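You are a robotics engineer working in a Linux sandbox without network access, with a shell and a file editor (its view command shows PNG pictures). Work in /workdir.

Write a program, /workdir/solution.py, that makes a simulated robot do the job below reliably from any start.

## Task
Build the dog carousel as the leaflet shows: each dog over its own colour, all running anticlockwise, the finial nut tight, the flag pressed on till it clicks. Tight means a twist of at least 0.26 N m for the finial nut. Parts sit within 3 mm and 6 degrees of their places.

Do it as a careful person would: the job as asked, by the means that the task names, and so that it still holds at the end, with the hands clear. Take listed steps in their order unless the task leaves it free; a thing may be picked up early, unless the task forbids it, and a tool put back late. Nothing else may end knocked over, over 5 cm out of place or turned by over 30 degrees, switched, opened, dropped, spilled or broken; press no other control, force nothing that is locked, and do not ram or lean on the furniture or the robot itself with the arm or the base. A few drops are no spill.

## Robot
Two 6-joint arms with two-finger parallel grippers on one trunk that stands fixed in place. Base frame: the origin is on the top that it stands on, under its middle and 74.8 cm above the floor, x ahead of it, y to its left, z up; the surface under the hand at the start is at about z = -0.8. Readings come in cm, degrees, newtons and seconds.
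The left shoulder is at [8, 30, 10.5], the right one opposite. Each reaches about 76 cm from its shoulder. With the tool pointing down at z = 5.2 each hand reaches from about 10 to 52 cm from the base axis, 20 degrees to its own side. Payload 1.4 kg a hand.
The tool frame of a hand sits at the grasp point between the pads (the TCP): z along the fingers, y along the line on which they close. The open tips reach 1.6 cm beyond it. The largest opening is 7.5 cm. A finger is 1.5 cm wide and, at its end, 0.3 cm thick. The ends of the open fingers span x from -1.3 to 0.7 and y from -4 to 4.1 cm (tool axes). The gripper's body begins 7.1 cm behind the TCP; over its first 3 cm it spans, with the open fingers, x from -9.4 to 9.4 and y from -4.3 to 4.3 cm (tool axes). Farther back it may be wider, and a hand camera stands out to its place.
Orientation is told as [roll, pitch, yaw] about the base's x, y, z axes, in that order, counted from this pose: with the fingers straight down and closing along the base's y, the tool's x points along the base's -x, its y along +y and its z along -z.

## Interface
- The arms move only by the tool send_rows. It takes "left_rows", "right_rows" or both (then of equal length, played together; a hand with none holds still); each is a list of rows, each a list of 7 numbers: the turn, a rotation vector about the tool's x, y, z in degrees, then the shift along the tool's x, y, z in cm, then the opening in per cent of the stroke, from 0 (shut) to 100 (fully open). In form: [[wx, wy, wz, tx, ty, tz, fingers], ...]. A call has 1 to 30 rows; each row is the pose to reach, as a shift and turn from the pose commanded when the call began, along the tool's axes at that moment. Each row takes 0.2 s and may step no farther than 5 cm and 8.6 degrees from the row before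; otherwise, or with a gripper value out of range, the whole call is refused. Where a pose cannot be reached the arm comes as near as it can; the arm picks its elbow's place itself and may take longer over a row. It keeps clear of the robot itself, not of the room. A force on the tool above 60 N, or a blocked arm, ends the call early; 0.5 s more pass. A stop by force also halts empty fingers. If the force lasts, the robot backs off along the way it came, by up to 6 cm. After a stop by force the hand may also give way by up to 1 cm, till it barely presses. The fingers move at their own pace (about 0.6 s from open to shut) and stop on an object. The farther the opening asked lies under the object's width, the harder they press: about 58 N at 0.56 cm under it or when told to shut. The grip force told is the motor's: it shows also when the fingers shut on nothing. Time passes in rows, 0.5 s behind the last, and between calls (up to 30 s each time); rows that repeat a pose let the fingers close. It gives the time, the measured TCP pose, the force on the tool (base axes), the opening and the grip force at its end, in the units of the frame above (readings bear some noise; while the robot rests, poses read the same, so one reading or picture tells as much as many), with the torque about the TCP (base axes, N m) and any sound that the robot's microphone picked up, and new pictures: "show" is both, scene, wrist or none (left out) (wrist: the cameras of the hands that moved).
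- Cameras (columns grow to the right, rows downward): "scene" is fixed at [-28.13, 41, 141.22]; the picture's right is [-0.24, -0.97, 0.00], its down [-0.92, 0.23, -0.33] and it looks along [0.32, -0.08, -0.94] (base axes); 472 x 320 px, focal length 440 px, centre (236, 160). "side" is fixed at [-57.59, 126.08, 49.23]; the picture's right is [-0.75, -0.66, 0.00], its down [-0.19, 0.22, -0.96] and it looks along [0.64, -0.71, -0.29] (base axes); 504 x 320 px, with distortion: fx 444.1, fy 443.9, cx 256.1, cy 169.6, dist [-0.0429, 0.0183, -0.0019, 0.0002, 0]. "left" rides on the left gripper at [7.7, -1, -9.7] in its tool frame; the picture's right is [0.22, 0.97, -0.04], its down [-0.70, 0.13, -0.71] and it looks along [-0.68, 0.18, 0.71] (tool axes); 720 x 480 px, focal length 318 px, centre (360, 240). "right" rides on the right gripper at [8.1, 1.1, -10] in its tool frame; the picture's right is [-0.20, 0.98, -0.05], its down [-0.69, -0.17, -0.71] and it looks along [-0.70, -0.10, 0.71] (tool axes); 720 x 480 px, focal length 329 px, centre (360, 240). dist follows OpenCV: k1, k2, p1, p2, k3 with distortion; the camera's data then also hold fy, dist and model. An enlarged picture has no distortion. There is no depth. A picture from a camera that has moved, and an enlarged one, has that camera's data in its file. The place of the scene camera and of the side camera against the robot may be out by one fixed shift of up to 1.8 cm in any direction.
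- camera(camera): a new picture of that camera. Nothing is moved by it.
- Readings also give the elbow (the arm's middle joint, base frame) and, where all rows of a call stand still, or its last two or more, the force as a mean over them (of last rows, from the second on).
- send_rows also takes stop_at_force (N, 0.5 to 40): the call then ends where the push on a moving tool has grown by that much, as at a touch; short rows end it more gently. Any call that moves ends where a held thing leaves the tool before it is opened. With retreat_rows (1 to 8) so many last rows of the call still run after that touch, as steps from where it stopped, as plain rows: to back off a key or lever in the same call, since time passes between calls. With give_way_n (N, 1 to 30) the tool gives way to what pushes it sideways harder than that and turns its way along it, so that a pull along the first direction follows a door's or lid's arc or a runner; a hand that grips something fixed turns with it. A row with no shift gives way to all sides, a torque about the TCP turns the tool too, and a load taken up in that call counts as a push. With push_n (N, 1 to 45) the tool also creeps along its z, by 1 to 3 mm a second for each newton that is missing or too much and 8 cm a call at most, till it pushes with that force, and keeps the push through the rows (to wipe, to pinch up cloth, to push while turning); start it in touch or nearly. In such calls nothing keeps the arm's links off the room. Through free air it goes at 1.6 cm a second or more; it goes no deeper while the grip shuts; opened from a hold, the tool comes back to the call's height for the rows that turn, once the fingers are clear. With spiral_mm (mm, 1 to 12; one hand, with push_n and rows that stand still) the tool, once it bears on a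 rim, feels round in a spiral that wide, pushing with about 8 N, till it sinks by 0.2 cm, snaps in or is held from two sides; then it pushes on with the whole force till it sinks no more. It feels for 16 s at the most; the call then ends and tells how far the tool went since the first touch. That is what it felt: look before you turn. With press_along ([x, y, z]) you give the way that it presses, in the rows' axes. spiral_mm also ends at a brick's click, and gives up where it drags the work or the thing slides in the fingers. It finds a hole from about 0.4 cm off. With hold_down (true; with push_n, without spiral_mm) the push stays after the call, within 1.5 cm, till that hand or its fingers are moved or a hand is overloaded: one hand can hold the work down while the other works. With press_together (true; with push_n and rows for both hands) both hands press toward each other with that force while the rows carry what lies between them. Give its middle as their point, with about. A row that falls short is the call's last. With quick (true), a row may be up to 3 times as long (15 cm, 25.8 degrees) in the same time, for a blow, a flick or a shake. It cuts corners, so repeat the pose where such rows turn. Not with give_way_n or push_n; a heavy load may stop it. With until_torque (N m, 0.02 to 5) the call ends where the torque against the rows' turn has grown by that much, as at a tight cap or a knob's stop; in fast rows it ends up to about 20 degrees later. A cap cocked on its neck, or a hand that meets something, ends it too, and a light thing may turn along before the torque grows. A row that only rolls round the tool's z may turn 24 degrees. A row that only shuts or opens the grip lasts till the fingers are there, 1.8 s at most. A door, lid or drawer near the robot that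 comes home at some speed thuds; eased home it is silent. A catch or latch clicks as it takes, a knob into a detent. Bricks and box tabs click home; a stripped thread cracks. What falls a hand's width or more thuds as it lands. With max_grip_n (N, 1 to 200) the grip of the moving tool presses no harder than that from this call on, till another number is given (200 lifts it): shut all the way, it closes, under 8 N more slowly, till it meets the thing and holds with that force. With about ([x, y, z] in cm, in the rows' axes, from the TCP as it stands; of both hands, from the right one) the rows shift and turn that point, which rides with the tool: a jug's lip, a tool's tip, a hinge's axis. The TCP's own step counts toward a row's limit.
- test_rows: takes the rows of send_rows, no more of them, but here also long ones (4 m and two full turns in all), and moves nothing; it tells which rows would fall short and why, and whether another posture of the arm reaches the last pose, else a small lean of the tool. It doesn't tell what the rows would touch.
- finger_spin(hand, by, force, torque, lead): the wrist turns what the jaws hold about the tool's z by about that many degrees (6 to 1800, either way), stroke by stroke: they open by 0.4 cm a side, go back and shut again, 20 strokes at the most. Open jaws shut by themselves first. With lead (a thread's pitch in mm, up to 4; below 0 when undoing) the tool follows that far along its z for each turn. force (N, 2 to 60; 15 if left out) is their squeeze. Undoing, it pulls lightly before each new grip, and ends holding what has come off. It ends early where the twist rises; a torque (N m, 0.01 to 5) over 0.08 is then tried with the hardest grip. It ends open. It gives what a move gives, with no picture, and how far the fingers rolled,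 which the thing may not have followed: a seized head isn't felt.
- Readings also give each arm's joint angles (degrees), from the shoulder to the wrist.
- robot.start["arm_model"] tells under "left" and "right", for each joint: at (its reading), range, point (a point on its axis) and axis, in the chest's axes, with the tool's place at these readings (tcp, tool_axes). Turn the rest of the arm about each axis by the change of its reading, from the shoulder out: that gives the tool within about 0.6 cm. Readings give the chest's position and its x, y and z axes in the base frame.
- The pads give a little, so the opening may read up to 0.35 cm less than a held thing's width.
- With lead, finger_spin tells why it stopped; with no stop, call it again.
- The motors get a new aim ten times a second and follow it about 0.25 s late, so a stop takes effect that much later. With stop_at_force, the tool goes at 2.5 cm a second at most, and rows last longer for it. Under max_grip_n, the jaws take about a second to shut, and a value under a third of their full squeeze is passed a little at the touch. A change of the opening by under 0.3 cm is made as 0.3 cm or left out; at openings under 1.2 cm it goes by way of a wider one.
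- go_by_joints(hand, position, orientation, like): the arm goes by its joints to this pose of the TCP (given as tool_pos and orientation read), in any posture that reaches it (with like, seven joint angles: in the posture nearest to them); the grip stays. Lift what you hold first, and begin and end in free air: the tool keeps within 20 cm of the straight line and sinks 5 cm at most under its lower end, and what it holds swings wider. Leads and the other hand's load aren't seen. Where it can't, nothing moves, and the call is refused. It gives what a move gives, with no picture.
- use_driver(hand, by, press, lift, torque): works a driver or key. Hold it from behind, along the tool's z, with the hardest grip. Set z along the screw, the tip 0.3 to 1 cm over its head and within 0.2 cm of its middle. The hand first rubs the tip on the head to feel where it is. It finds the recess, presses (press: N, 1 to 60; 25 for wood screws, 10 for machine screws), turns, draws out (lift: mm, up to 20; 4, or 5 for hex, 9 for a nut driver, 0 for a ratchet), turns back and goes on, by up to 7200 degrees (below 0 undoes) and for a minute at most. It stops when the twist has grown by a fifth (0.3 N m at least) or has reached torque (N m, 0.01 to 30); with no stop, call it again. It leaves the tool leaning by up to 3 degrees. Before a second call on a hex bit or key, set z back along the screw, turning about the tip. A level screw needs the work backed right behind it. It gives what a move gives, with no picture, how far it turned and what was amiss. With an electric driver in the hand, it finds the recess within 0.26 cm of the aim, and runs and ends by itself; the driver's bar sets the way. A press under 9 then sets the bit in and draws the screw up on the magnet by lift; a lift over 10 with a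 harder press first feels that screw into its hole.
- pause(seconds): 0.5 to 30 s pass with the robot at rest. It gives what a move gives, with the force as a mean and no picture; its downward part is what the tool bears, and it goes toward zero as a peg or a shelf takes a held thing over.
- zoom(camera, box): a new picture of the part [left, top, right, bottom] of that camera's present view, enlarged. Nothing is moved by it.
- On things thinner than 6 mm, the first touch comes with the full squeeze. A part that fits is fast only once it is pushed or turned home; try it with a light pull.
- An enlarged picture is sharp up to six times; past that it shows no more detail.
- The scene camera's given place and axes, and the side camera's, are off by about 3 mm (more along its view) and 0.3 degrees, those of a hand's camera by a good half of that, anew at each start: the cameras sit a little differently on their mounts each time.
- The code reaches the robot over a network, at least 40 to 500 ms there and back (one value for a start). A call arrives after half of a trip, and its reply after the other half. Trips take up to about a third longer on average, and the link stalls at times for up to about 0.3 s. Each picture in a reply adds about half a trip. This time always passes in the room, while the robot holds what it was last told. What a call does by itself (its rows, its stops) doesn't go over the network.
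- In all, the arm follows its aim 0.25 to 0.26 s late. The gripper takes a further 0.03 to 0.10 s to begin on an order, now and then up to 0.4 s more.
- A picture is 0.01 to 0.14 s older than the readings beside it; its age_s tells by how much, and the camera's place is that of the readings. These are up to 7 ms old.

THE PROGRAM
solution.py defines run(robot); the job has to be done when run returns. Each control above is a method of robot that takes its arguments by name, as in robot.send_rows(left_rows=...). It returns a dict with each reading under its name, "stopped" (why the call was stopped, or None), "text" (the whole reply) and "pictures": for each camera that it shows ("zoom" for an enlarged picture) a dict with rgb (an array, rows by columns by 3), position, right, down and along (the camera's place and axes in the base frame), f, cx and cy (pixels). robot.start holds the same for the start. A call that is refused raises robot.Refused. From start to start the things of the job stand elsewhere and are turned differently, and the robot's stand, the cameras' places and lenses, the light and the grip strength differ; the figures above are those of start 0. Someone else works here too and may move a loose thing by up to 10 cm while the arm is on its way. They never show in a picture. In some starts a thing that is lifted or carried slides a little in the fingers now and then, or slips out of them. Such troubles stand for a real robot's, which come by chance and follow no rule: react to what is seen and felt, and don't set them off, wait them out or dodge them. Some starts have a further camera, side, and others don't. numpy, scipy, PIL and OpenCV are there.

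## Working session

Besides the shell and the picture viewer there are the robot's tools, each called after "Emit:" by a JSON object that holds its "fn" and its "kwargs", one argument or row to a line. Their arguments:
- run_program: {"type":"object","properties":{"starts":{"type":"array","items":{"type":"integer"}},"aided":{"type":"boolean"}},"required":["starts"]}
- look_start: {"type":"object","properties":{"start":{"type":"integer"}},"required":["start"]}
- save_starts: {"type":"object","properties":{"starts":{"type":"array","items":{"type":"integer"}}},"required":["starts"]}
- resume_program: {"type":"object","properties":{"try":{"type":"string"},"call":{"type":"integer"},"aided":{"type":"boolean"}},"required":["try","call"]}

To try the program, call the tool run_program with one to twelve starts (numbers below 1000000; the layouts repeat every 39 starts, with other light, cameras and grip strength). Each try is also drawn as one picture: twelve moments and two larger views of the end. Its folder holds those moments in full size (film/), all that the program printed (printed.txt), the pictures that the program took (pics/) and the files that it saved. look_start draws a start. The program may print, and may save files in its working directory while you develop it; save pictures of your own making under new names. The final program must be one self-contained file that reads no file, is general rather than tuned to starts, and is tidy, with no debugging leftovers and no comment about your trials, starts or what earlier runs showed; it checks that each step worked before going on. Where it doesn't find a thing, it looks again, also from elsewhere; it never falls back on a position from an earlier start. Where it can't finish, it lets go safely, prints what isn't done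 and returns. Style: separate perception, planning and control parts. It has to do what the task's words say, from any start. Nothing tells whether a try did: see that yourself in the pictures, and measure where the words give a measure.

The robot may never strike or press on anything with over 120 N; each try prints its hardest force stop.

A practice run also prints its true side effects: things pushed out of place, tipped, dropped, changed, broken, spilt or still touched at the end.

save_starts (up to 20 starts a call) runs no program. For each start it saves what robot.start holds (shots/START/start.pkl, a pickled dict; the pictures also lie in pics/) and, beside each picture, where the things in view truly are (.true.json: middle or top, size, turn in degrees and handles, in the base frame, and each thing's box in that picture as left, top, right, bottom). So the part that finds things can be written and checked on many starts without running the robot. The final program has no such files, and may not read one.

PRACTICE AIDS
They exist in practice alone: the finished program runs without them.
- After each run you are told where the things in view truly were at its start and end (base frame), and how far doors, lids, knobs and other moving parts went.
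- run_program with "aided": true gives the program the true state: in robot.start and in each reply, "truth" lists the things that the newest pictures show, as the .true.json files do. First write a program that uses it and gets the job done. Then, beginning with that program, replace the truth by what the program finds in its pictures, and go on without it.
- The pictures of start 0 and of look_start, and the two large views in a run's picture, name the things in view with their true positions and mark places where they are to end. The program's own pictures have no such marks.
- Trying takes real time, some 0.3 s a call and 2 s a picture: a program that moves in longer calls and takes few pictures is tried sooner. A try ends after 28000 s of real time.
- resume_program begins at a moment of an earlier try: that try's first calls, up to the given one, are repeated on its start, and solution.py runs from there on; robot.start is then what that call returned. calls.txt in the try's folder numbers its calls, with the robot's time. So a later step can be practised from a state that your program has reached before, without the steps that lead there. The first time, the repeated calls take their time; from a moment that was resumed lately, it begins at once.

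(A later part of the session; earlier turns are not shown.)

```bash
cd /workdir && cat src/o_scout.py src/n_mover.py src/m_arm.py src/g_views.py
```

```text
# ======================================================================================
# Control: looking round
# ======================================================================================

class Scout:
    """Moves the cameras so as to learn, and to keep track of, where everything is."""

    def __init__(self, world, eyes, mover):
        self.world, self.eyes, self.mover, self.arms = world, eyes, mover, mover.arms
        self.eyes_on = collections.defaultdict(list)  # for each part, the places from which it has been looked at

    def survey(self):
        """Finds the kit, and calibrates both arms against it."""
        for arm in self.arms:
            self.mover.rise(arm)
            arm.open(SLIM)
        if not any(self.eyes.lay_out(*self.overview(choice, self.overview(1 - choice))) for choice in (0, 1)):
            raise Trouble("the deck is not in sight")
        for arm, scale_spread in zip(self.mover.planner.nearest(self.world.deck.where()), (0.007, 0)):
            self.calibrate(arm, scale_spread)
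        self.eyes.review()

    def overview(self, parking, earlier=None):
        for arm in self.arms:
            self.mover.park(arm, parking)
        return self.eyes.scene(earlier)

    def calibrate(self, arm, scale_spread):
        """Looks at the kit from those postures that tell the most about the arm."""
        calibration = Calibration(arm, self.world.deck.where()[:3, 3], scale_spread)
        options = list(tour_postures(arm, self.mover.space(arm), self.world))
        slopes, looks = [calibration.expected(joints)[1] for joints in options], 0
        for _ in range(min(20, len(options))):
            gains = [np.linalg.slogdet(calibration.doubt(slope))[1] - np.abs(joints - arm.joints).max() / 400
                     for joints, slope in zip(options, slopes)]
            best = int(np.argmax(gains)) if looks else 0
            del slopes[best]
            with contextlib.suppress(Trouble):
                self.mover.travel(arm, options.pop(best), wanted=5.0)
                looks += self.eyes.calibrate(calibration)
            if looks >= 11:
                break
        if looks < 3:
            raise Trouble(f"the {arm.name} hand's camera does not make out the kit")
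        self.eyes.adopt(calibration)
        self.mover.park(arm)

    def views(self, part, count):
        """Near pictures of a part from several sides."""
        eyes, marks = self.eyes_on[part], self.world.outline(part)
        for _ in range(count):
            arm = self.mover.look(marks, eyes[-2:])
            if arm:
                eyes.append(arm.eye())
                around = self.world.outline(part, part.parent or part)
                yield self.eyes.hand(arm, np.vstack([around + 2 * heading(a) for a in range(0, 360, 90)]))

    def undisturbed(self):
        """Whether the big things on the table still stand where they stood."""
        big = [part for part in self.world.all("deck", "rack", "column", "ceiling", "roof")
               if part.parent is None and part.known()]
        return self.eyes.check(self.eyes.glance(big), big)

    def confirm(self):
        """Looks closely at what has been seen only from afar. Tells whether all of it was what it seemed."""
        doubtful = [part for part in self.world.on(None) if part.known() and not part.sure]
        for part in doubtful:
            pictures = list(self.views(part, 2))
            if pictures:
                self.eyes.identify(part, pictures)
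            if not part.sure:
                part.lose()
        return all(part.sure for part in doubtful)

    def seated(self, part, pictures=()):
        """Whether a part is seen on its pin or in its hole, in these pictures or from elsewhere."""
        seat, stroke = part.where(), self.world.stroke(part.kind)
        if pictures and self.eyes.locate(part, pictures, 0.2) is not None:
            return True
        others = [shifted(seat, height * UP) for height in np.arange(0.8, stroke + 0.4, 0.8)]
        others += [seat @ spin(angle) for angle in range(20, 360, 20) if part.kind in DOGS + ("flag",)]
        return part.known() and any(self.eyes.inspect(part, [picture]) or self.eyes.inspect(part, [picture], others)
                                    for picture in self.views(part, 3))

    def seek(self, part):
        """Looks for whatever is missing, in ever new pictures until this part and the deck are found."""
        world = self.world
        for search in self._searches(part):
            for _ in range(3):
                self.eyes.find(search)
                if self.confirm():
                    break
            if part.known() and world.deck.known():
                return
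        missing = world.deck if not world.deck.known() else part.parent or part
        missing.mistaken = []
        raise Trouble(f"the {missing.name} is not to be found")

    def _searches(self, part):
        world, eyes = self.world, self.eyes
        for parking in (0, 1):
            picture, hidden = self.overview(parking)
            things = [(thing, picture.project(thing.where()[:3, 3])[0]) for thing in world.on(None) if thing.known()]
            eyes.check(picture, [thing for thing, (x, y) in things
                                 if picture.shows(np.array([x, y])) and not hidden[int(y), int(x)]])
            yield eyes.search(picture, hidden)
        low, high = world.area.min(0) - 5, world.area.max(0) + 15
        spots = list(np.mgrid[low[0]:high[0]:20, low[1]:high[1]:20].reshape(2, -1).T)
        first = world.area.mean(0) if part.last is None else part.last[:2, 3]
        for spot in sorted([first] + spots, key=lambda spot: norm(spot - first)):
            marks = np.append(spot, world.table + 1) + [12 * heading(a) for a in range(0, 360, 30)]
            arm = self.mover.look(marks)
            if arm:
                picture = eyes.hand(arm, marks)
                picture.rest([])
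                yield eyes.search(picture)


# ======================================================================================
# Control: both arms on their ways
# ======================================================================================

SLIM = 1.5  # opening of an idle hand


class Mover:
    """Brings the arms from place to place, clear of the work and of each other."""

    PARKING = {"left": (112, 20), "right": (0, 35)}

    def __init__(self, world, planner, arms):
        self.world, self.planner, self.arms = world, planner, arms

    def other(self, arm):
        return self.arms[arm is self.arms[0]]

    def space(self, arm, beside=None):
        """The arm's free space, with the other arm as it stands or in the given postures."""
        other, held = self.other(arm), self.world.on(arm)
        load = spheres_of(held[0].kind, held[0].frame, self.world.scale) if held else None
        more = [block for joints in ([other.joints] if beside is None else beside)
                for block in other.body.blocks(joints, ARM_GAP)]
        return self.planner.space(arm, arm.width, load=load, more=more + self.world.clutter)

    def folded(self, arm, choice=0):
        return np.array([arm.kinematics.sense * self.PARKING[arm.name][choice], -25.0, 85.0, 70.0, 90.0, 0.0])

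    def rise(self, arm):
        """Takes a hand straight up and folds the arm, high over anything that may stand on the table."""
        tool, route = arm.where(), []
        across = unit(np.cross(tool[:3, 3] - arm.kinematics.base, UP))
        for height in np.arange(2.0, 31.0 - tool[2, 3], 2.0):
            joints, margin = arm.kinematics.solve([shifted(turned_about(tool, tool[:3, 3], lean * across), height * UP)
                                                   for lean in range(0, 80, 2)])
            route.append(joints[(margin > 2).argmax()])
        self.go(arm, route + [np.append(arm.joints[0], self.folded(arm)[1:])])

    def go(self, arm, route):
        stopped = arm.follow(route)
        if stopped:
            raise Trouble(f"the {arm.name} arm was stopped: {stopped}")

    def park(self, arm, choice=0):
        self.travel(arm, self.folded(arm, choice), False)

    def make_room(self, arm, postures):
        """Parks the other arm if it is in the way of these postures."""
        other = self.other(arm)
        blocks = other.body.blocks(other.joints, ARM_GAP)
        if Space(arm.body, blocks, -np.inf, arm.width).clearance(postures).min() < 2:
            self.park(other)

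    def travel(self, arm, joints, may_park=True, wanted=2.0):
        if np.abs(joints - arm.joints).max() < 0.05:
            return
        if arm.kinematics.margin(joints) < 0:
            raise Trouble(f"the {arm.name} arm cannot reach so far")
        if may_park:
            self.make_room(arm, np.linspace(arm.joints, joints, 12)[2:])
        route = self.space(arm).path(arm.joints, joints, wanted, 150)
        if route is None and may_park:
            self.park(self.other(arm))
        route = route or self.space(arm).path(arm.joints, joints, 1.0)
        if route is None:
            raise Trouble(f"the {arm.name} arm has no free way")
        self.go(arm, route[1:])

    def withdraw(self, arm):
        """Lifts a hand straight up until it and its load are clear of the work."""
        tools = [shifted(arm.where(), height * UP) for height in np.arange(0, 22, 0.5)]
        arm.line(tools[self.space(arm, []).tool_clearance(tools, 1.5).argmax()])

    def viewpoint(self, arm, point, marks, shunned, beside=None):
        if not self.world.on(arm):
            arm.open(SLIM)
        blocks = self.planner.stands() + self.world.blocks()
        return watch_posture(arm, self.space(arm, beside), blocks, self.other(arm).screen(), point, marks, shunned)

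    def take_up(self, arm, joints):
        """Brings an arm into a posture from which to look. Gives the arm, or None if it cannot get there."""
        try:
            if joints is not None:
                self.travel(arm, joints, False)
                return arm
        except Trouble:
            pass
        return None

    def watcher(self, arm, point, marks, postures, shunned=()):
        """Brings the other arm's camera to bear on a point at which this arm works. Gives that arm, or None."""
        other = self.other(arm)
        return self.take_up(other, self.viewpoint(other, point, marks, [arm.eye(), *shunned], postures)[0])

    def look(self, marks, shunned=()):
        """Brings a hand camera to bear on some points, not from where it has been. Gives that arm, or None."""
        point = np.append(marks[:, :2].mean(0), marks[:, 2].max())
        arm, idle = self.planner.nearest(pose(point))
        self.park(idle)
        joints, cost = self.viewpoint(arm, point, marks, shunned)
        if cost > 3 + len(shunned):
            self.park(arm)
            other_joints, other_cost = self.viewpoint(idle, point, marks, shunned)
            if other_cost < cost:
                arm, joints = idle, other_joints
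        return self.take_up(arm, joints)


# ======================================================================================
# Control: one arm
# ======================================================================================

class Trouble(Exception):
    """A step did not work out; it may be tried afresh."""


class Arm:
    """Moves one soft arm. Each joint trails its aim by its play, which is made up for here."""

    PLAY = np.array([0.27, 0.53, 0.5, 0.5, 0.45, 0.36])
    HELD_UP = 6.0  # a joint that trails by more than this is not free
    WRIST_FRICTION = 0.08  # N m in the reading of a twist about the vertical

    def __init__(self, robot, name):
        self.robot, self.name = robot, name
        self.nominal, self.kinematics = (Kinematics(robot.start["arm_model"][name]) for _ in range(2))
        self._read(robot.start)
        self._restart(self.reading)
        self.opening, self.clicked = 100.0, False
        camera = robot.start["pictures"][name]
        self.lens = inverse(self.reading) @ Picture.told(camera)
        self.field = np.array([camera["cx"], camera["cy"]]) / camera["f"]
        self.body = Body(self.kinematics, self.lens[:3, 3])

    def where(self):
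        """The tool's true pose, as far as the arm is calibrated."""
        return self.kinematics.forward(self.joints)

    def eye(self):
        return place(self.where(), self.lens[:3, 3])

    def spheres(self):
        centres, radii = self.body.spheres(self.joints, self.width)
        return np.column_stack([centres[0], radii])

    def screen(self, margin=0.2):
        """Spheres for all of the arm that may stand in a camera's way."""
        return np.vstack([self.spheres(), self.body.root(self.joints)]) + [0, 0, 0, margin]

    def follow(self, waypoints, pace=3.5, touching=False, **options):
        """Moves through joint waypoints, by at most pace (cm) a row. Tells why it was stopped, if so."""
        aims, begin = [], self.joints
        at = self.goal if touching else self.joints
        for joints in self._paced([at, *waypoints], pace):
            step = np.where(np.abs(joints - at) > 0.05, joints - at, 0.0)
            self.lag = self.lag + np.where(step, 0.7, 0.3) * (np.sign(step) * self.PLAY - self.lag)
            self.wander = self.wander * math.exp(-np.abs(step).max() / 2)
            at = at + step
            aims.append(at + self.lag + self.sag + self.wander)
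        self.goal = at
        stopped = self.send(self._tools(aims), **options)
        if not stopped and not touching:
            trail, went = aims[-1] - self.joints - self.sag, self.joints - begin
            if np.abs(trail + self.sag).max() > self.HELD_UP:
                self._let_up()
                return "held up"
            self.lag = np.where(went * np.sign(self.lag) > 0.12, np.sign(self.lag) * self.PLAY,
                                np.clip(trail - self.wander, -self.PLAY, self.PLAY))
            self.sag, self.wander = self.sag + 0.2 * (trail - self.lag), 0.8 * (trail - self.lag)
            self.goal = self.joints
        return stopped

    def line(self, tool, pace=1.0, touching=False, **options):
        """Moves the tool straight to a pose."""
        start = self.kinematics.forward(self.goal)
        distance, angle = gap(start, tool)
        count = int(max(distance, angle / 3)) + 1
        joints, margin = self.kinematics.solve([blend(start, tool, (k + 1) / count) for k in range(count)])
        if margin.min() < -0.9:
            raise Trouble(f"the {self.name} arm is at the end of its reach")
        return self.follow(joints, pace, touching, **options)

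    def settle(self, tool, tolerance=0.06, point=(0, 0, 0), pace=1.0, tries=6):
        """Moves straight to a pose and corrects until a point that rides on the tool is there."""
        for _ in range(tries):
            if self.line(tool, pace):
                raise Trouble(f"the {self.name} arm was stopped")
            if norm(place(self.where(), point) - place(tool, point)) < tolerance:
                break

    def lower(self, tool, step=0.12, give=0.5):
        """Creeps down to a pose, till it is there or held up. Tells by how much it stays short."""
        sag, wander, free = self.sag, self.wander, self._pressing()
        softness = max(1.0, self._below(self.nominal.lead(self.joints, PAD)[0]) / 0.3)
        step, give = step * softness, give * softness
        for _ in range(int(3 * (self.where()[2, 3] - tool[2, 3]) / step) + 8):
            left = self.where()[2, 3] - tool[2, 3]
            if left < 0.05 or self._pressing() - free > give or self.line(shifted(tool, max(left - step, 0) * UP), 0.5):
                break
        short = self.where()[2, 3] - tool[2, 3]
        if self._pressing() - free > 0.25:
            self.sag, self.wander = sag, 0 * wander
            self.follow([self.joints])
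        return short

    def _pressing(self):
        """How far the aim lies below the tool, beyond the joints' play."""
        return self._below(self.sag + self.wander)

    def _below(self, lead):
        return self.reading[2, 3] - self.nominal.forward(self.joints + lead)[2, 3]

    def press(self, tools, forces, **options):
        """Leads the tool through poses, one a row, while its pads press down with the given forces."""
        joints = self.kinematics.solve(tools)[0]
        lag = np.clip(np.diff(joints, axis=0, prepend=[self.goal]) / 0.1, -1, 1) * self.PLAY
        aims = joints + self.sag + lag + np.reshape(forces, (-1, 1)) * self.kinematics.lead(joints, PAD)
        self.goal = joints[-1]
        return self.send(self._tools(aims), **options)

    def ease(self, force):
        """Takes back the force with which the tool presses down."""
        forces = np.linspace(force, 0, int(force / 5) + 2)[1:]
        self.press([self.where()] * len(forces), forces)

    def twist(self):
        """The torque with which the held thing resists a clockwise turn."""
        return self.torque[2] - self.WRIST_FRICTION

    def open(self, width):
        opening = float(np.clip(100 * width / STROKE, 0, 100))
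        if abs(opening - self.opening) > 1:
            self.opening = opening
            self.send([self.aim] * 2)

    def shut(self, force):
        self.opening, self.clicked = 0.0, False
        self.send([self.aim] * 4, max_grip_n=force)

    def holds(self, width):
        return -0.5 < self.width - width < 0.3

    def send(self, aims, **options):
        """Sends commanded poses as rows. Tells why the arm fell short of them, or None."""
        steps = [self.aim]
        for aim in aims:
            distance, angle = gap(steps[-1], aim)
            count, last = int(max(distance / 4.9, angle / 8.4)) + 1, steps[-1]
            steps += [blend(last, aim, (k + 1) / count) for k in range(count)]
        for first in range(1, len(steps), 30):
            moves = inverse(self.aim) @ np.array(steps[first:first + 30])
            rows = [[*turn_vector(m[:3, :3]).tolist(), *m[:3, 3].tolist(), self.opening] for m in moves]
            try:
                reply = self.robot.send_rows(**{self.name + "_rows": rows}, **options)
            except self.robot.Refused as refusal:
                raise Trouble(f"the {self.name} arm refused a move: {refusal}") from refusal
            self.clicked |= bool(re.search(r"heard.*(click|snap)", reply["text"]))
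            self.aim = steps[first + len(rows) - 1]
            self._read(reply)
            if reply["stopped"]:
                self._restart(self.reading)
                return reply["stopped"]
            if "out of reach" in reply["text"]:
                self._let_up()
                return "out of reach"
        return None

    def _let_up(self):
        """Makes the present pose the commanded one."""
        place_now = {key: self.reply[f"{self.name}_{reading}"] for key, reading in
                     (("position", "tool_pos"), ("orientation", "orientation"), ("like", "joint angles"))}
        with contextlib.suppress(self.robot.Refused):
            reply, self.aim = self.robot.go_by_joints(hand=self.name, **place_now), self.reading
            self._read(reply)
        self._restart(self.aim)

    def _tools(self, aims):
        return self.nominal.chain(np.clip(aims, *self.nominal.limits.T))[0]

    def _paced(self, waypoints, pace):
        """One set of joint angles for each row, slower towards both ends."""
        dense = np.vstack([np.linspace(a, b, int(np.abs(b - a).max() / 2) + 2) for a, b in zip(waypoints, waypoints[1:])])
        tools = self.nominal.chain(dense)[0]
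        shift, swing = (np.sqrt((np.diff(part, axis=0) ** 2).sum((1, 2))) for part in (tools[:, :3, 3:], tools[:, :3, :3]))
        run = np.concatenate([[0], np.cumsum(np.maximum(shift, 20 * swing) + 1e-9)])
        marks = [0.0]
        while marks[-1] < run[-1]:
            marks.append(marks[-1] + min(pace, 0.8 + marks[-1], 0.4 + 0.45 * (run[-1] - marks[-1])))
        return np.stack([np.interp(marks[1:], run, column) for column in dense.T], 1)

    def _read(self, reply):
        rotation = Rotation.from_euler("xyz", reply[self.name + "_orientation"], degrees=True).as_matrix()
        self.reading = pose(reply[self.name + "_tool_pos"], rotation @ POINTING_DOWN)
        self.joints = self.nominal.joints(self.reading)
        self.width, self.reply = float(reply[self.name + "_width"]), reply
        self.force, self.torque = (np.array(reply[self.name + key], float) for key in ("_force", "_torque"))

    def _restart(self, aim):
        self.aim, self.goal = aim, self.joints
        self.lag, self.sag, self.wander = np.zeros((3, 6))


# ======================================================================================
# Planning: from where to look
# ======================================================================================

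ARM_GAP = 4.0


def postures(arm, point, count=12000):
    """Random joint angles with which the arm's camera sees a point past its fingers, and the camera's poses."""
    swing = arm.kinematics.sense * bearing(point - arm.kinematics.base)
    joints = np.random.default_rng(0).uniform([swing - 55, -45, 35, -20, 35, -108], [swing + 55, 65, 145, 85, 145, 108],
                                              (count, 6))
    cameras = arm.kinematics.chain(joints)[0] @ arm.lens
    seen = in_view(arm, cameras, point[None], 0.75, 1.0)[:, 0] & (cameras[:, 2, 3] > point[2])
    return joints[seen], cameras[seen]


def in_view(arm, cameras, points, share=0.95, margin=0.2):
    """For poses of a hand camera and for points: whether they are in the picture and clear of the fingers."""
    hand = arm.spheres()[:-22]
    hand = np.column_stack([place(inverse(arm.where() @ arm.lens), hand[:, :3]), hand[:, 3] + margin])
    grid = np.insert(np.mgrid[-1:1:61j, -1:1:61j].reshape(2, -1).T * arm.field, 2, 1, axis=1)
    free = ~screened(np.zeros(3), 100 * grid, hand).reshape(61, 61)
    local = (points - cameras[:, None, :3, 3]) @ cameras[:, :3, :3]
    flat = local[..., :2] / np.maximum(local[..., 2:], 1e-3) / arm.field
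    cells = np.round(30 * (np.clip(flat, -1, 1) + 1)).astype(int)
    return (np.abs(flat) < share).all(-1) & free[cells[..., 0], cells[..., 1]]


def tour_postures(arm, space, world, count=120):
    """Safe postures from which an arm sees much of the kit from near by."""
    marks = np.vstack([place(part.where(), outline_points(part.kind)[::12] * world.scale)
                       for part in world.things() if part.kind not in ("pole", "rack")])
    targets = [part.where()[:3, 3] + 2 * UP for part in world.all("deck", "roof", "ceiling", "rack") if part.known()]
    joints, cameras = (np.concatenate(x) for x in zip(*(postures(arm, target, 5000) for target in targets)))
    far = np.linalg.norm(marks - cameras[:, None, :3, 3], axis=-1)
    worth = (in_view(arm, cameras, marks) / np.maximum(far, 25.0) ** 2).sum(1)
    best = np.argsort(-worth)[:8 * count]
    return joints[best[space.clearance(joints[best], 6.0) > 5.5][:count]]


def watch_posture(arm, space, blocks, screen, point, marks, shunned):
    """The posture, and its cost, from which an arm best sees the marks, and the point across the shunned views."""
    joints, cameras = postures(arm, point, 20000)
    joints, cameras = np.vstack([arm.joints, joints]), np.concatenate([[arm.where() @ arm.lens], cameras])
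    eyes = cameras[:, :3, 3]
    way, shown = unit(eyes - point), in_view(arm, cameras, marks)
    others = unit(np.reshape(shunned, (-1, 3)) - point)
    travel = np.abs(joints - arm.joints).max(1)
    cost = (np.abs(np.linalg.norm(eyes - point, axis=1) - 28) / 20 + np.abs(eyes[:, 2] - space.floor - 19) / 12
            + (2 * (way @ unit(others * [1, 1, 0]).T) ** 2 + 3 * (way @ others.T > 0.9)).sum(1)
            + 8 * (1 - shown.mean(1)) + travel / 300 + 0.4 * (travel > 0))
    best = None, np.inf
    for batch in np.array_split(np.argsort(cost), len(cost) // 200 + 1):
        if cost[batch[0]] > best[1] - 1.5:
            break
        batch = batch[space.clearance(joints[batch]) > 2.5]
        if len(batch):
            lines = point + way[batch, None] * np.arange(2.0, 22.0, 0.7)[:, None]
            open_by = np.min([block.distance(lines).min(1) for block in blocks], 0, initial=0.8)
            hidden = [screened(eyes[k], marks, np.vstack([screen, arm.body.root(joints[k])])).mean() for k in batch]
            total = cost[batch] + 1.2 * np.minimum(0.8 - open_by, 2.0) + 6 * np.array(hidden)
            if total.min() < best[1]:
                best = joints[batch[total.argmin()]], total.min()
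    return best
```

```bash
cd /workdir && cat src/f_plan.py src/e_world.py
```

```text
# ======================================================================================
# Planning: how to take a part and where to bring it
# ======================================================================================

PAD = np.array([-0.2, 0.0, 1.1])
FINGER_TIPS = np.array([[0.45, 0, FINGER_END], [-0.75, 0, FINGER_END]])
PINCHES = {  # axis of the part along which the fingers close, the point between them, width, cost
    "foot": [(1, (0, 0, 0.5), 2 * FOOT_RADIUS, 0)],
    "column": [(1, (0, 0, z), 2 * COLUMN_RADIUS, cost) for z, cost in ((5.5, 0), (7.8, 0.5))],
    "pole": [(1, (0, 0, z), 2 * POLE_RADIUS, cost) for z, cost in ((8.2, 0), (10.2, 0.4))],
    "ceiling": [(1, (0, 0, CEILING_TOP + 0.85), 2 * KNOB_RADIUS, 0)],
    "roof": [(1, (0, 0, HUB_BOTTOM + 0.7), 2 * HUB_RADIUS, 0)],
    "nut": [(1, (0, 0, 0.8), 2 * NUT_RADIUS, 0)],
    "flag": [(1, (0, 0, 0.95), 2 * CAP_RADIUS, 0)],
    **dict.fromkeys(DOGS, [(1, (0, 0, 1.3), 2 * DOG_HALF, 0), (1, (0.9, 0, 1.3), 2 * DOG_HALF, 0.5),
                           (1, (-0.9, 0, 1.3), 2 * DOG_HALF, 0.5), (0, (-0.08, 0, 1.1), 3.4, 2.0),
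                           (0, (0.17, 0, 2.2), 4.88, 2.5)]),
}
ASTRIDE = [(1, (0, 0, CAP_HEIGHT + 1.1), 0.62, 0)]  # the fingers at both sides of the flag's staff, over its cap
OPEN_BY, LOOSEN_BY = 1.7, 0.9
APPROACH, LIFT, HOVER = 4.0, 3.5, 1.8
FIRST_TURN = 75.0


@dataclass
class Move:
    """An arm takes a part at tool, has it at hold in the tool, and lets it go at a height of drop over target."""
    arm: object
    tool: np.ndarray
    hold: np.ndarray
    width: float
    cost: float = 0.0
    target: np.ndarray = None
    drop: float = 0.0
    final: bool = True


def likenesses(kind, frame):
    """The poses that stand for the same place of a part."""
    if kind in DOGS:
        return [frame]
    if abs(frame[2, 2]) > 0.95:
        return [frame @ spin(angle) for angle in range(0, 360, 15)]
    return [frame @ spin(bearing(frame[2, :2]))]


def grips(kind, frame, scale, pinches):
    """The ways to hold a part: the tool poses that take it so, the width between the fingers, and a cost."""
    floor = place(frame, outline_points(kind) * scale)[:, 2].min()
    frames = np.array(likenesses(kind, frame))
    for axis, point, width, cost in pinches:
        closing, point = frames[0][:3, axis], place(frames[0], np.array(point) * scale)
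        if abs(closing[2]) > 0.35:
            continue
        for y, lean in itertools.product([closing, -closing][:1 + (len(frames) == 1)], np.arange(-32, 50, 6)):
            x = unit(np.cross(UP, y))
            tool = pose(point, turn(-lean * y) @ np.stack([x, y, np.cross(x, y)], 1)) @ pose(-PAD)
            tool = shifted(tool, UP * max(max(floor + 0.12, point[2] - 0.6) - place(tool, FINGER_TIPS)[:, 2].min(), 0))
            dislike = (0.03 * abs(lean - 4) if kind == "pole" else 0.012 * abs(lean - 12)) + 0.06 * max(lean - 30, 0)
            yield frames @ inverse(frames[0]) @ tool, width * scale, cost + dislike


def backed(tool, distance):
    """Tool poses drawn back, mostly along their own axis."""
    return shifted(tool @ pose([0, 0, -0.7 * distance]), 0.35 * distance * UP)


def clockwise(tool, axis, angles):
    """Tool poses turned by each of the angles about the vertical through a point."""
    return [turned_about(tool, axis, -angle * UP) for angle in angles]


def strain(kinematics, tools, force=0.0):
    """How awkward tool poses are for an arm that presses down with a force; infinite where it cannot take them."""
    joints, margin = kinematics.solve(tools)
    if force:
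        margin = np.minimum(margin, kinematics.margin(joints + force * kinematics.lead(joints, PAD)))
    elbow, tilt = joints[:, 2], np.abs(joints[:, 4] - 90)
    cost = (0.1 * np.maximum(8 - margin, 0) + 0.03 * np.maximum(tilt - 25, 0) + 0.004 * np.abs(joints[:, 5])
            + 0.04 * np.maximum(50 - elbow, 0) + 0.04 * np.maximum(elbow - 135, 0))
    return np.where((margin > 2.5) & (tilt < 62) & (elbow > 28) & (elbow < 158), cost, np.inf)


def cramp(clearance, least=0.25):
    return np.where(clearance > least, 2.0 * np.maximum(1.3 - clearance, 0) ** 2, np.inf)


class Planner:
    def __init__(self, world, arms):
        self.world, self.arms = world, arms

    def stands(self):
        """The robot's own fixed parts, and a fence on its right, where the cameras show too little."""
        bases = [pose(arm.kinematics.base * [1, 1, 0] + self.world.table * UP) for arm in self.arms]
        middle = shifted(blend(*bases, 0.5), [-6, 0, 0])
        return ([Block.post(middle, 6.5, 0, 4), Block.post(middle, 4.0, 0, 100), Block(pose([30, -70, 0]), [60, 20, 90])]
                + [Block(base, [4.5, 11, 2.0]) for base in bases] + [Block.post(base, 5.5, 0, 11) for base in bases])

    def space(self, arm, width, without=None, load=None, more=(), below=0.0):
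        blocks = self.stands() + self.world.blocks(without) + list(more)
        return Space(arm.body, blocks, self.world.table - below, min(width, STROKE), load)

    def nearest(self, frame):
        """The arms, the one nearer to a place first."""
        return sorted(self.arms, key=lambda arm: norm(frame[:3, 3] - arm.kinematics.base))

    def next_part(self):
        """The part that is due. Of the poles the handiest goes first, into the farthest socket."""
        world = self.world
        part = next((part for part in world.parts if not part.done), None)
        if part is None or part.kind != "pole" or not world.deck.known():
            return part
        poles = [pole for pole in world.all("pole") if not pole.done]
        part = next((pole for pole in poles if pole.parent is not world.rack or not pole.known()), None) or min(
            poles, key=lambda pole: min((move.cost for move in self.takings(pole, pole.where())), default=np.inf))
        if part.parent is not world.deck:
            base = self.nearest(world.deck.where())[0].kinematics.base
            part.socket = max(set(range(len(DOGS))) - {pole.socket for pole in world.built("pole")},
                              key=lambda socket: norm(world.seat(Part("pole", socket=socket))[:3, 3] - base))
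        return part

    def takings(self, part, frame, swing=0.0, force=0.0):
        """For each arm and grip the best way to take the part from a pose, the cheapest first.

        With swing and force the part is then to be turned clockwise and pressed down. What has failed costs more.
        """
        world, moves = self.world, []
        own = blocks_of(part.kind, frame, world.scale)
        pinches = ASTRIDE if force and part.kind == "flag" else PINCHES[part.kind]
        for (tools, width, dislike), arm in itertools.product(grips(part.kind, frame, world.scale, pinches), self.arms):
            stages = [tools, backed(tools, APPROACH), shifted(tools, LIFT * UP)]
            work = clockwise(tools, frame[:3, 3], np.linspace(0, swing, int(swing / 30) + 1) if force else [])
            cost = np.max([strain(arm.kinematics, stage) for stage in stages]
                          + [strain(arm.kinematics, stage, force) for stage in work], 0)
            able, wide = np.flatnonzero(np.isfinite(cost)), min(width + OPEN_BY, STROKE)
            able = able[Space(arm.body, own, world.table, wide).tool_clearance(tools[able], 0.1) > 0.03]
            able = able[Space(arm.body, own, -np.inf, width).tool_clearance(tools[able], 0.1) > -0.2]
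            if not len(able):
                continue
            space = self.space(arm, wide, part, below=1.0)
            room = np.min([space.tool_clearance(stage[able], 1.3) for stage in stages + work + [backed(tools, 2)]], 0)
            mess = Space(arm.body, world.clutter, -np.inf, wide).tool_clearance(tools[able], 1.0)
            cost = cost[able] + cramp(room) + 1.5 * (1 - mess) + dislike
            for failed in (move.tool for move in part.failures if move.arm is arm):
                cost += 1.5 * np.exp(-4 * ((tools[able, :3, :3] - failed[:3, :3]) ** 2).sum((1, 2)))
            if np.isfinite(cost.min()):
                tool = tools[able[cost.argmin()]]
                moves.append(Move(arm, tool, inverse(tool) @ frame, width, float(cost.min())))
        return sorted(moves, key=lambda move: move.cost)

    def turning(self, part, swings, force):
        """The move that takes a seated part so as to press it down and turn it far, and the swing of that turn."""
        ways = [(move, swing) for swing in swings for move in self.takings(part, part.where(), swing, force)]
        return min(ways, key=lambda way: way[0].cost - way[1] / 50, default=(None, 0))

    def seating(self, part, move):
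        """The move completed by the best way down to the part's seat, or None."""
        arm, seat, stroke = move.arm, self.world.seat(part), self.world.stroke(part.kind)
        heights = np.linspace(stroke + HOVER, 0, int((stroke + HOVER) / 0.7) + 2)
        targets = np.array(likenesses(part.kind, seat))
        tools = targets @ inverse(move.hold)
        cost = np.maximum(*(strain(arm.kinematics, shifted(tools, h * UP)) for h in (max(heights[0], 4.0), stroke / 2)))
        if part.kind == "nut":
            cost += strain(arm.kinematics, *clockwise(tools, seat[:3, 3], [FIRST_TURN]))
        ignored = part
        if part.kind == "flag":
            ignored, = self.world.built("nut")
            nut = Space(arm.body, blocks_of("nut", ignored.where(), self.world.scale), -np.inf, move.width)
            cost[nut.tool_clearance(tools, 0.2) < 0.1] = np.inf
        best, space = None, self.space(arm, move.width + LOOSEN_BY, ignored)
        for k in np.argsort(cost)[:8]:
            if cost[k] + move.cost >= (best.cost if best else np.inf):
                break
            room = np.minimum.accumulate(space.tool_clearance([shifted(tools[k], h * UP) for h in heights], 1.3))
            total = move.cost + cost[k] + cramp(room, 0.3) + (0.35 if part.kind in DOGS else 0.12) * heights
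            total[heights > max(stroke - 2.5, 0)] = np.inf
            if total.min() < (best.cost if best else np.inf):
                best = replace(move, cost=total.min(), target=targets[k], drop=heights[total.argmin()], final=True)
        return best

    def direct(self, part, takings):
        best = None
        for taking in takings:
            if best and taking.cost > best.cost - 0.1 * best.drop:
                break
            move = self.seating(part, taking)
            if move and (best is None or move.cost < best.cost):
                best = move
        return best

    def laying(self, part, move, frame):
        """The move completed by setting the part down on the table, or None."""
        targets = likenesses(part.kind, frame)
        if part.kind in DOGS and abs(move.hold[1, 0]) > 0.7:
            targets = [shifted(frame @ pose(rotation=turn([tilt, 0, 0])), 0.025 * abs(tilt) * UP)
                       for tilt in (0, -8, 8, -15, 15)]
        elif part.kind not in DOGS and len(targets) == 1:
            targets = [targets[0] @ spin(side - bearing(move.hold[1])) for side in (90, -90)]
        tools = np.array(targets) @ inverse(move.hold)
        space = self.space(move.arm, move.width + LOOSEN_BY, part, more=self.world.clutter, below=0.3)
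        stages = [tools, shifted(tools, (LIFT + 1) * UP)]
        cost = np.max([strain(move.arm.kinematics, t) + cramp(space.tool_clearance(t, 1.3)) for t in stages], 0)
        cost += 2 * (np.array(targets)[:, 2, 3] - frame[2, 3])
        if np.isfinite(cost.min()):
            return replace(move, cost=move.cost + cost.min(), target=targets[cost.argmin()], drop=0.0, final=False)
        return None

    def free_spots(self, part, count):
        """Separate places for the part among the kit's other parts, the handiest first."""
        world = self.world
        low, high = world.area.min(0), world.area.max(0)
        spots = np.array([[x, y, world.table + 0.7] for x in np.arange(low[0], high[0], 1.5)
                          for y in np.arange(low[1], high[1], 1.5)
                          if cv2.pointPolygonTest(world.area, (float(x), float(y)), False) > 0])
        room = np.min([block.distance(spots) for block in self.stands() + world.blocks(part) + world.clutter], 0)
        room -= np.linalg.norm(outline_points(part.kind)[:, :2], axis=1).max() * world.scale
        reach = np.linalg.norm(spots - self.nearest(world.deck.where())[0].kinematics.base, axis=1)
        cost = (0.05 * np.linalg.norm(spots - part.where()[:3, 3], axis=1) + 0.2 * np.maximum(np.abs(reach - 32) - 7, 0)
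                - 0.5 * np.minimum(room, 4.5) + np.where(room > 0.8, 0, np.inf))
        while count and np.isfinite(cost.min()):
            spot, count = spots[cost.argmin()], count - 1
            cost[np.linalg.norm(spots - spot, axis=1) < 5] = np.inf
            yield pose([*spot[:2], world.table])

    def relay(self, part, takings):
        """A move that sets the part down so that it can be taken to its seat, or at least stands it up."""
        best, least, tried = None, np.inf, 0
        yaw, ways = bearing(self.world.seat(part)[:3, 0]), rests(part.kind)
        present = int(np.argmax([rest[2, :3] @ part.where()[2, :3] for rest in ways]))
        frames = [spin(yaw + angle) @ scaled(ways[k], self.world.scale) for k in sorted({0, present})
                  for angle in ([0] if is_round(part.kind, ways[k]) else [0, 60, -60, 120, -120, 180])]
        for spot in self.free_spots(part, 10):
            for frame in spot @ frames:
                move = next(filter(None, (self.laying(part, taking, frame) for taking in takings)), None)
                if move:
                    onward = self.direct(part, self.takings(part, frame))
                    cost = move.cost + (onward.cost if onward else 50)
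                    best, least = (move, cost) if cost < least else (best, least)
                    tried += 4 if onward else 1
                    if tried >= 12:
                        return best
        return best

    def move(self, part, takings=None):
        """The next move of a part towards its seat, or None."""
        takings = takings or self.takings(part, part.where())
        return self.direct(part, takings) or self.relay(part, takings)


# ======================================================================================
# Planning: what is known about the work
# ======================================================================================

POLE_FOOT = DECK_TOP - 1.5
CEILING_LEVEL = DECK_TOP + FOOT_HEIGHT + COLUMN_HEIGHT - CEILING_SEAT
NUT_LEVEL = CEILING_LEVEL + CEILING_TOP + HUB_TOP
LEVELS = {  # height over the deck's underside when seated, and when just meeting its pin or hole
    "foot": (DECK_TOP, MAST_TOP), "column": (DECK_TOP + FOOT_HEIGHT, MAST_TOP), "pole": (POLE_FOOT, DECK_TOP),
    "ceiling": (CEILING_LEVEL, MAST_TOP), "roof": (CEILING_LEVEL + CEILING_TOP, MAST_TOP),
    "nut": (NUT_LEVEL, MAST_TOP), "flag": (NUT_LEVEL + NUT_SHOULDER, NUT_LEVEL + NUT_TOP),
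    **dict.fromkeys(DOGS, (POLE_FOOT + BEAD_TOP - DOG_BELLY, POLE_FOOT + POLE_LENGTH - DOG_BELLY)),
}
ORDER = ("foot", "column", *["pole"] * 6, "blue", "green", "yellow", "orange", "red", "purple",
         "ceiling", "roof", "nut", "flag")


@dataclass(eq=False)
class Part:
    """A thing of the kit. frame is relative to parent (deck, rack, arm or nothing), and None while unknown."""
    kind: str
    frame: np.ndarray = None
    parent: object = None
    socket: int = None  # of a pole: where on the deck it goes
    sure: bool = False  # a hand camera has seen it where it is
    done: bool = False
    last: np.ndarray = None  # where it was before it went missing
    mistaken: list = field(default_factory=list)  # places of things that were wrongly taken for it
    failures: list = field(default_factory=list)  # moves that did not work out

    @property
    def name(self):
        return self.kind + " dog" * (self.kind in DOGS)

    def known(self):
        return self.frame is not None and (not isinstance(self.parent, Part) or self.parent.known())

    def holder(self):
        return self.parent.holder() if isinstance(self.parent, Part) else self.parent

    def where(self):
        return self.frame if self.parent is None else self.parent.where() @ self.frame

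    def put(self, frame, parent=None):
        self.frame, self.parent = frame if parent is None else inverse(parent.where()) @ frame, parent

    def lose(self):
        if self.sure:
            self.last = self.where()
        else:
            self.mistaken.append(self.where())
        self.frame, self.parent, self.sure = None, None, False


class World:
    def __init__(self, table):
        self.table, self.scale = table, 0.97
        self.deck, self.rack = Part("deck"), Part("rack")
        self.parts = [Part(kind) for kind in ORDER]
        for hole, pole in zip(RACK_HOLES, self.all("pole")):
            pole.frame, pole.parent = pose(hole * self.scale), self.rack
        self.fixtures, self.clutter, self.area = [], [], None
        self.unsettled = False  # something has been moved since the last survey

    def all(self, *kinds):
        return [part for part in [self.deck, self.rack] + self.parts if part.kind in kinds or not kinds]

    def on(self, parent):
        return [part for part in self.all() if part.parent is parent]

    def things(self, without=None):
        """Everything with a known place that no hand holds."""
        return [part for part in self.all() if part.known() and part.holder() is None
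                and (without is None or without not in (part, part.parent))]

    def resize(self, scale):
        for pole in self.on(self.rack):
            pole.frame = scaled(pole.frame, scale / self.scale)
        self.scale = scale

    def built(self, kind=None):
        return [part for part in self.on(self.deck) if kind in (None, part.kind)]

    def blocks(self, without=None):
        return self.fixtures + [block for part in self.things(without)
                                for block in blocks_of(part.kind, part.where(), self.scale)]

    def outline(self, *parts):
        """Some 25 points along the edges of each part."""
        return np.vstack([place(part.where(), points[::len(points) // 25 + 1] * self.scale)
                          for part, points in ((part, outline_points(part.kind)) for part in parts)])

    def carrier(self, kind):
        """What a part goes onto: a dog's pole, the flag's nut, or else the deck."""
        pins = self.built("nut") if kind == "flag" else [pole for pole in self.built("pole") if DOGS[pole.socket] == kind]
        return pins[0] if pins else self.deck

    def seat(self, part):
        """Where a part belongs; dogs look anticlockwise."""
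        raised = sum(self.height(nut) for nut in self.built("nut")) if part.kind == "flag" else 0.0
        frame = pose(UP * (LEVELS[part.kind][0] * self.scale + raised))
        socket = DOGS.index(part.kind) if part.kind in DOGS else part.socket
        if socket is not None:
            frame = spin(60 * socket) @ pose([RING * self.scale, 0, 0]) @ spin(90) @ frame
        return self.deck.where() @ frame

    def height(self, part):
        """How far a part is above its seat."""
        return part.where()[2, 3] - self.seat(part)[2, 3]

    def stroke(self, kind):
        """How far a part goes down from meeting its pin or hole to its seat."""
        return (LEVELS[kind][1] - LEVELS[kind][0]) * self.scale
```

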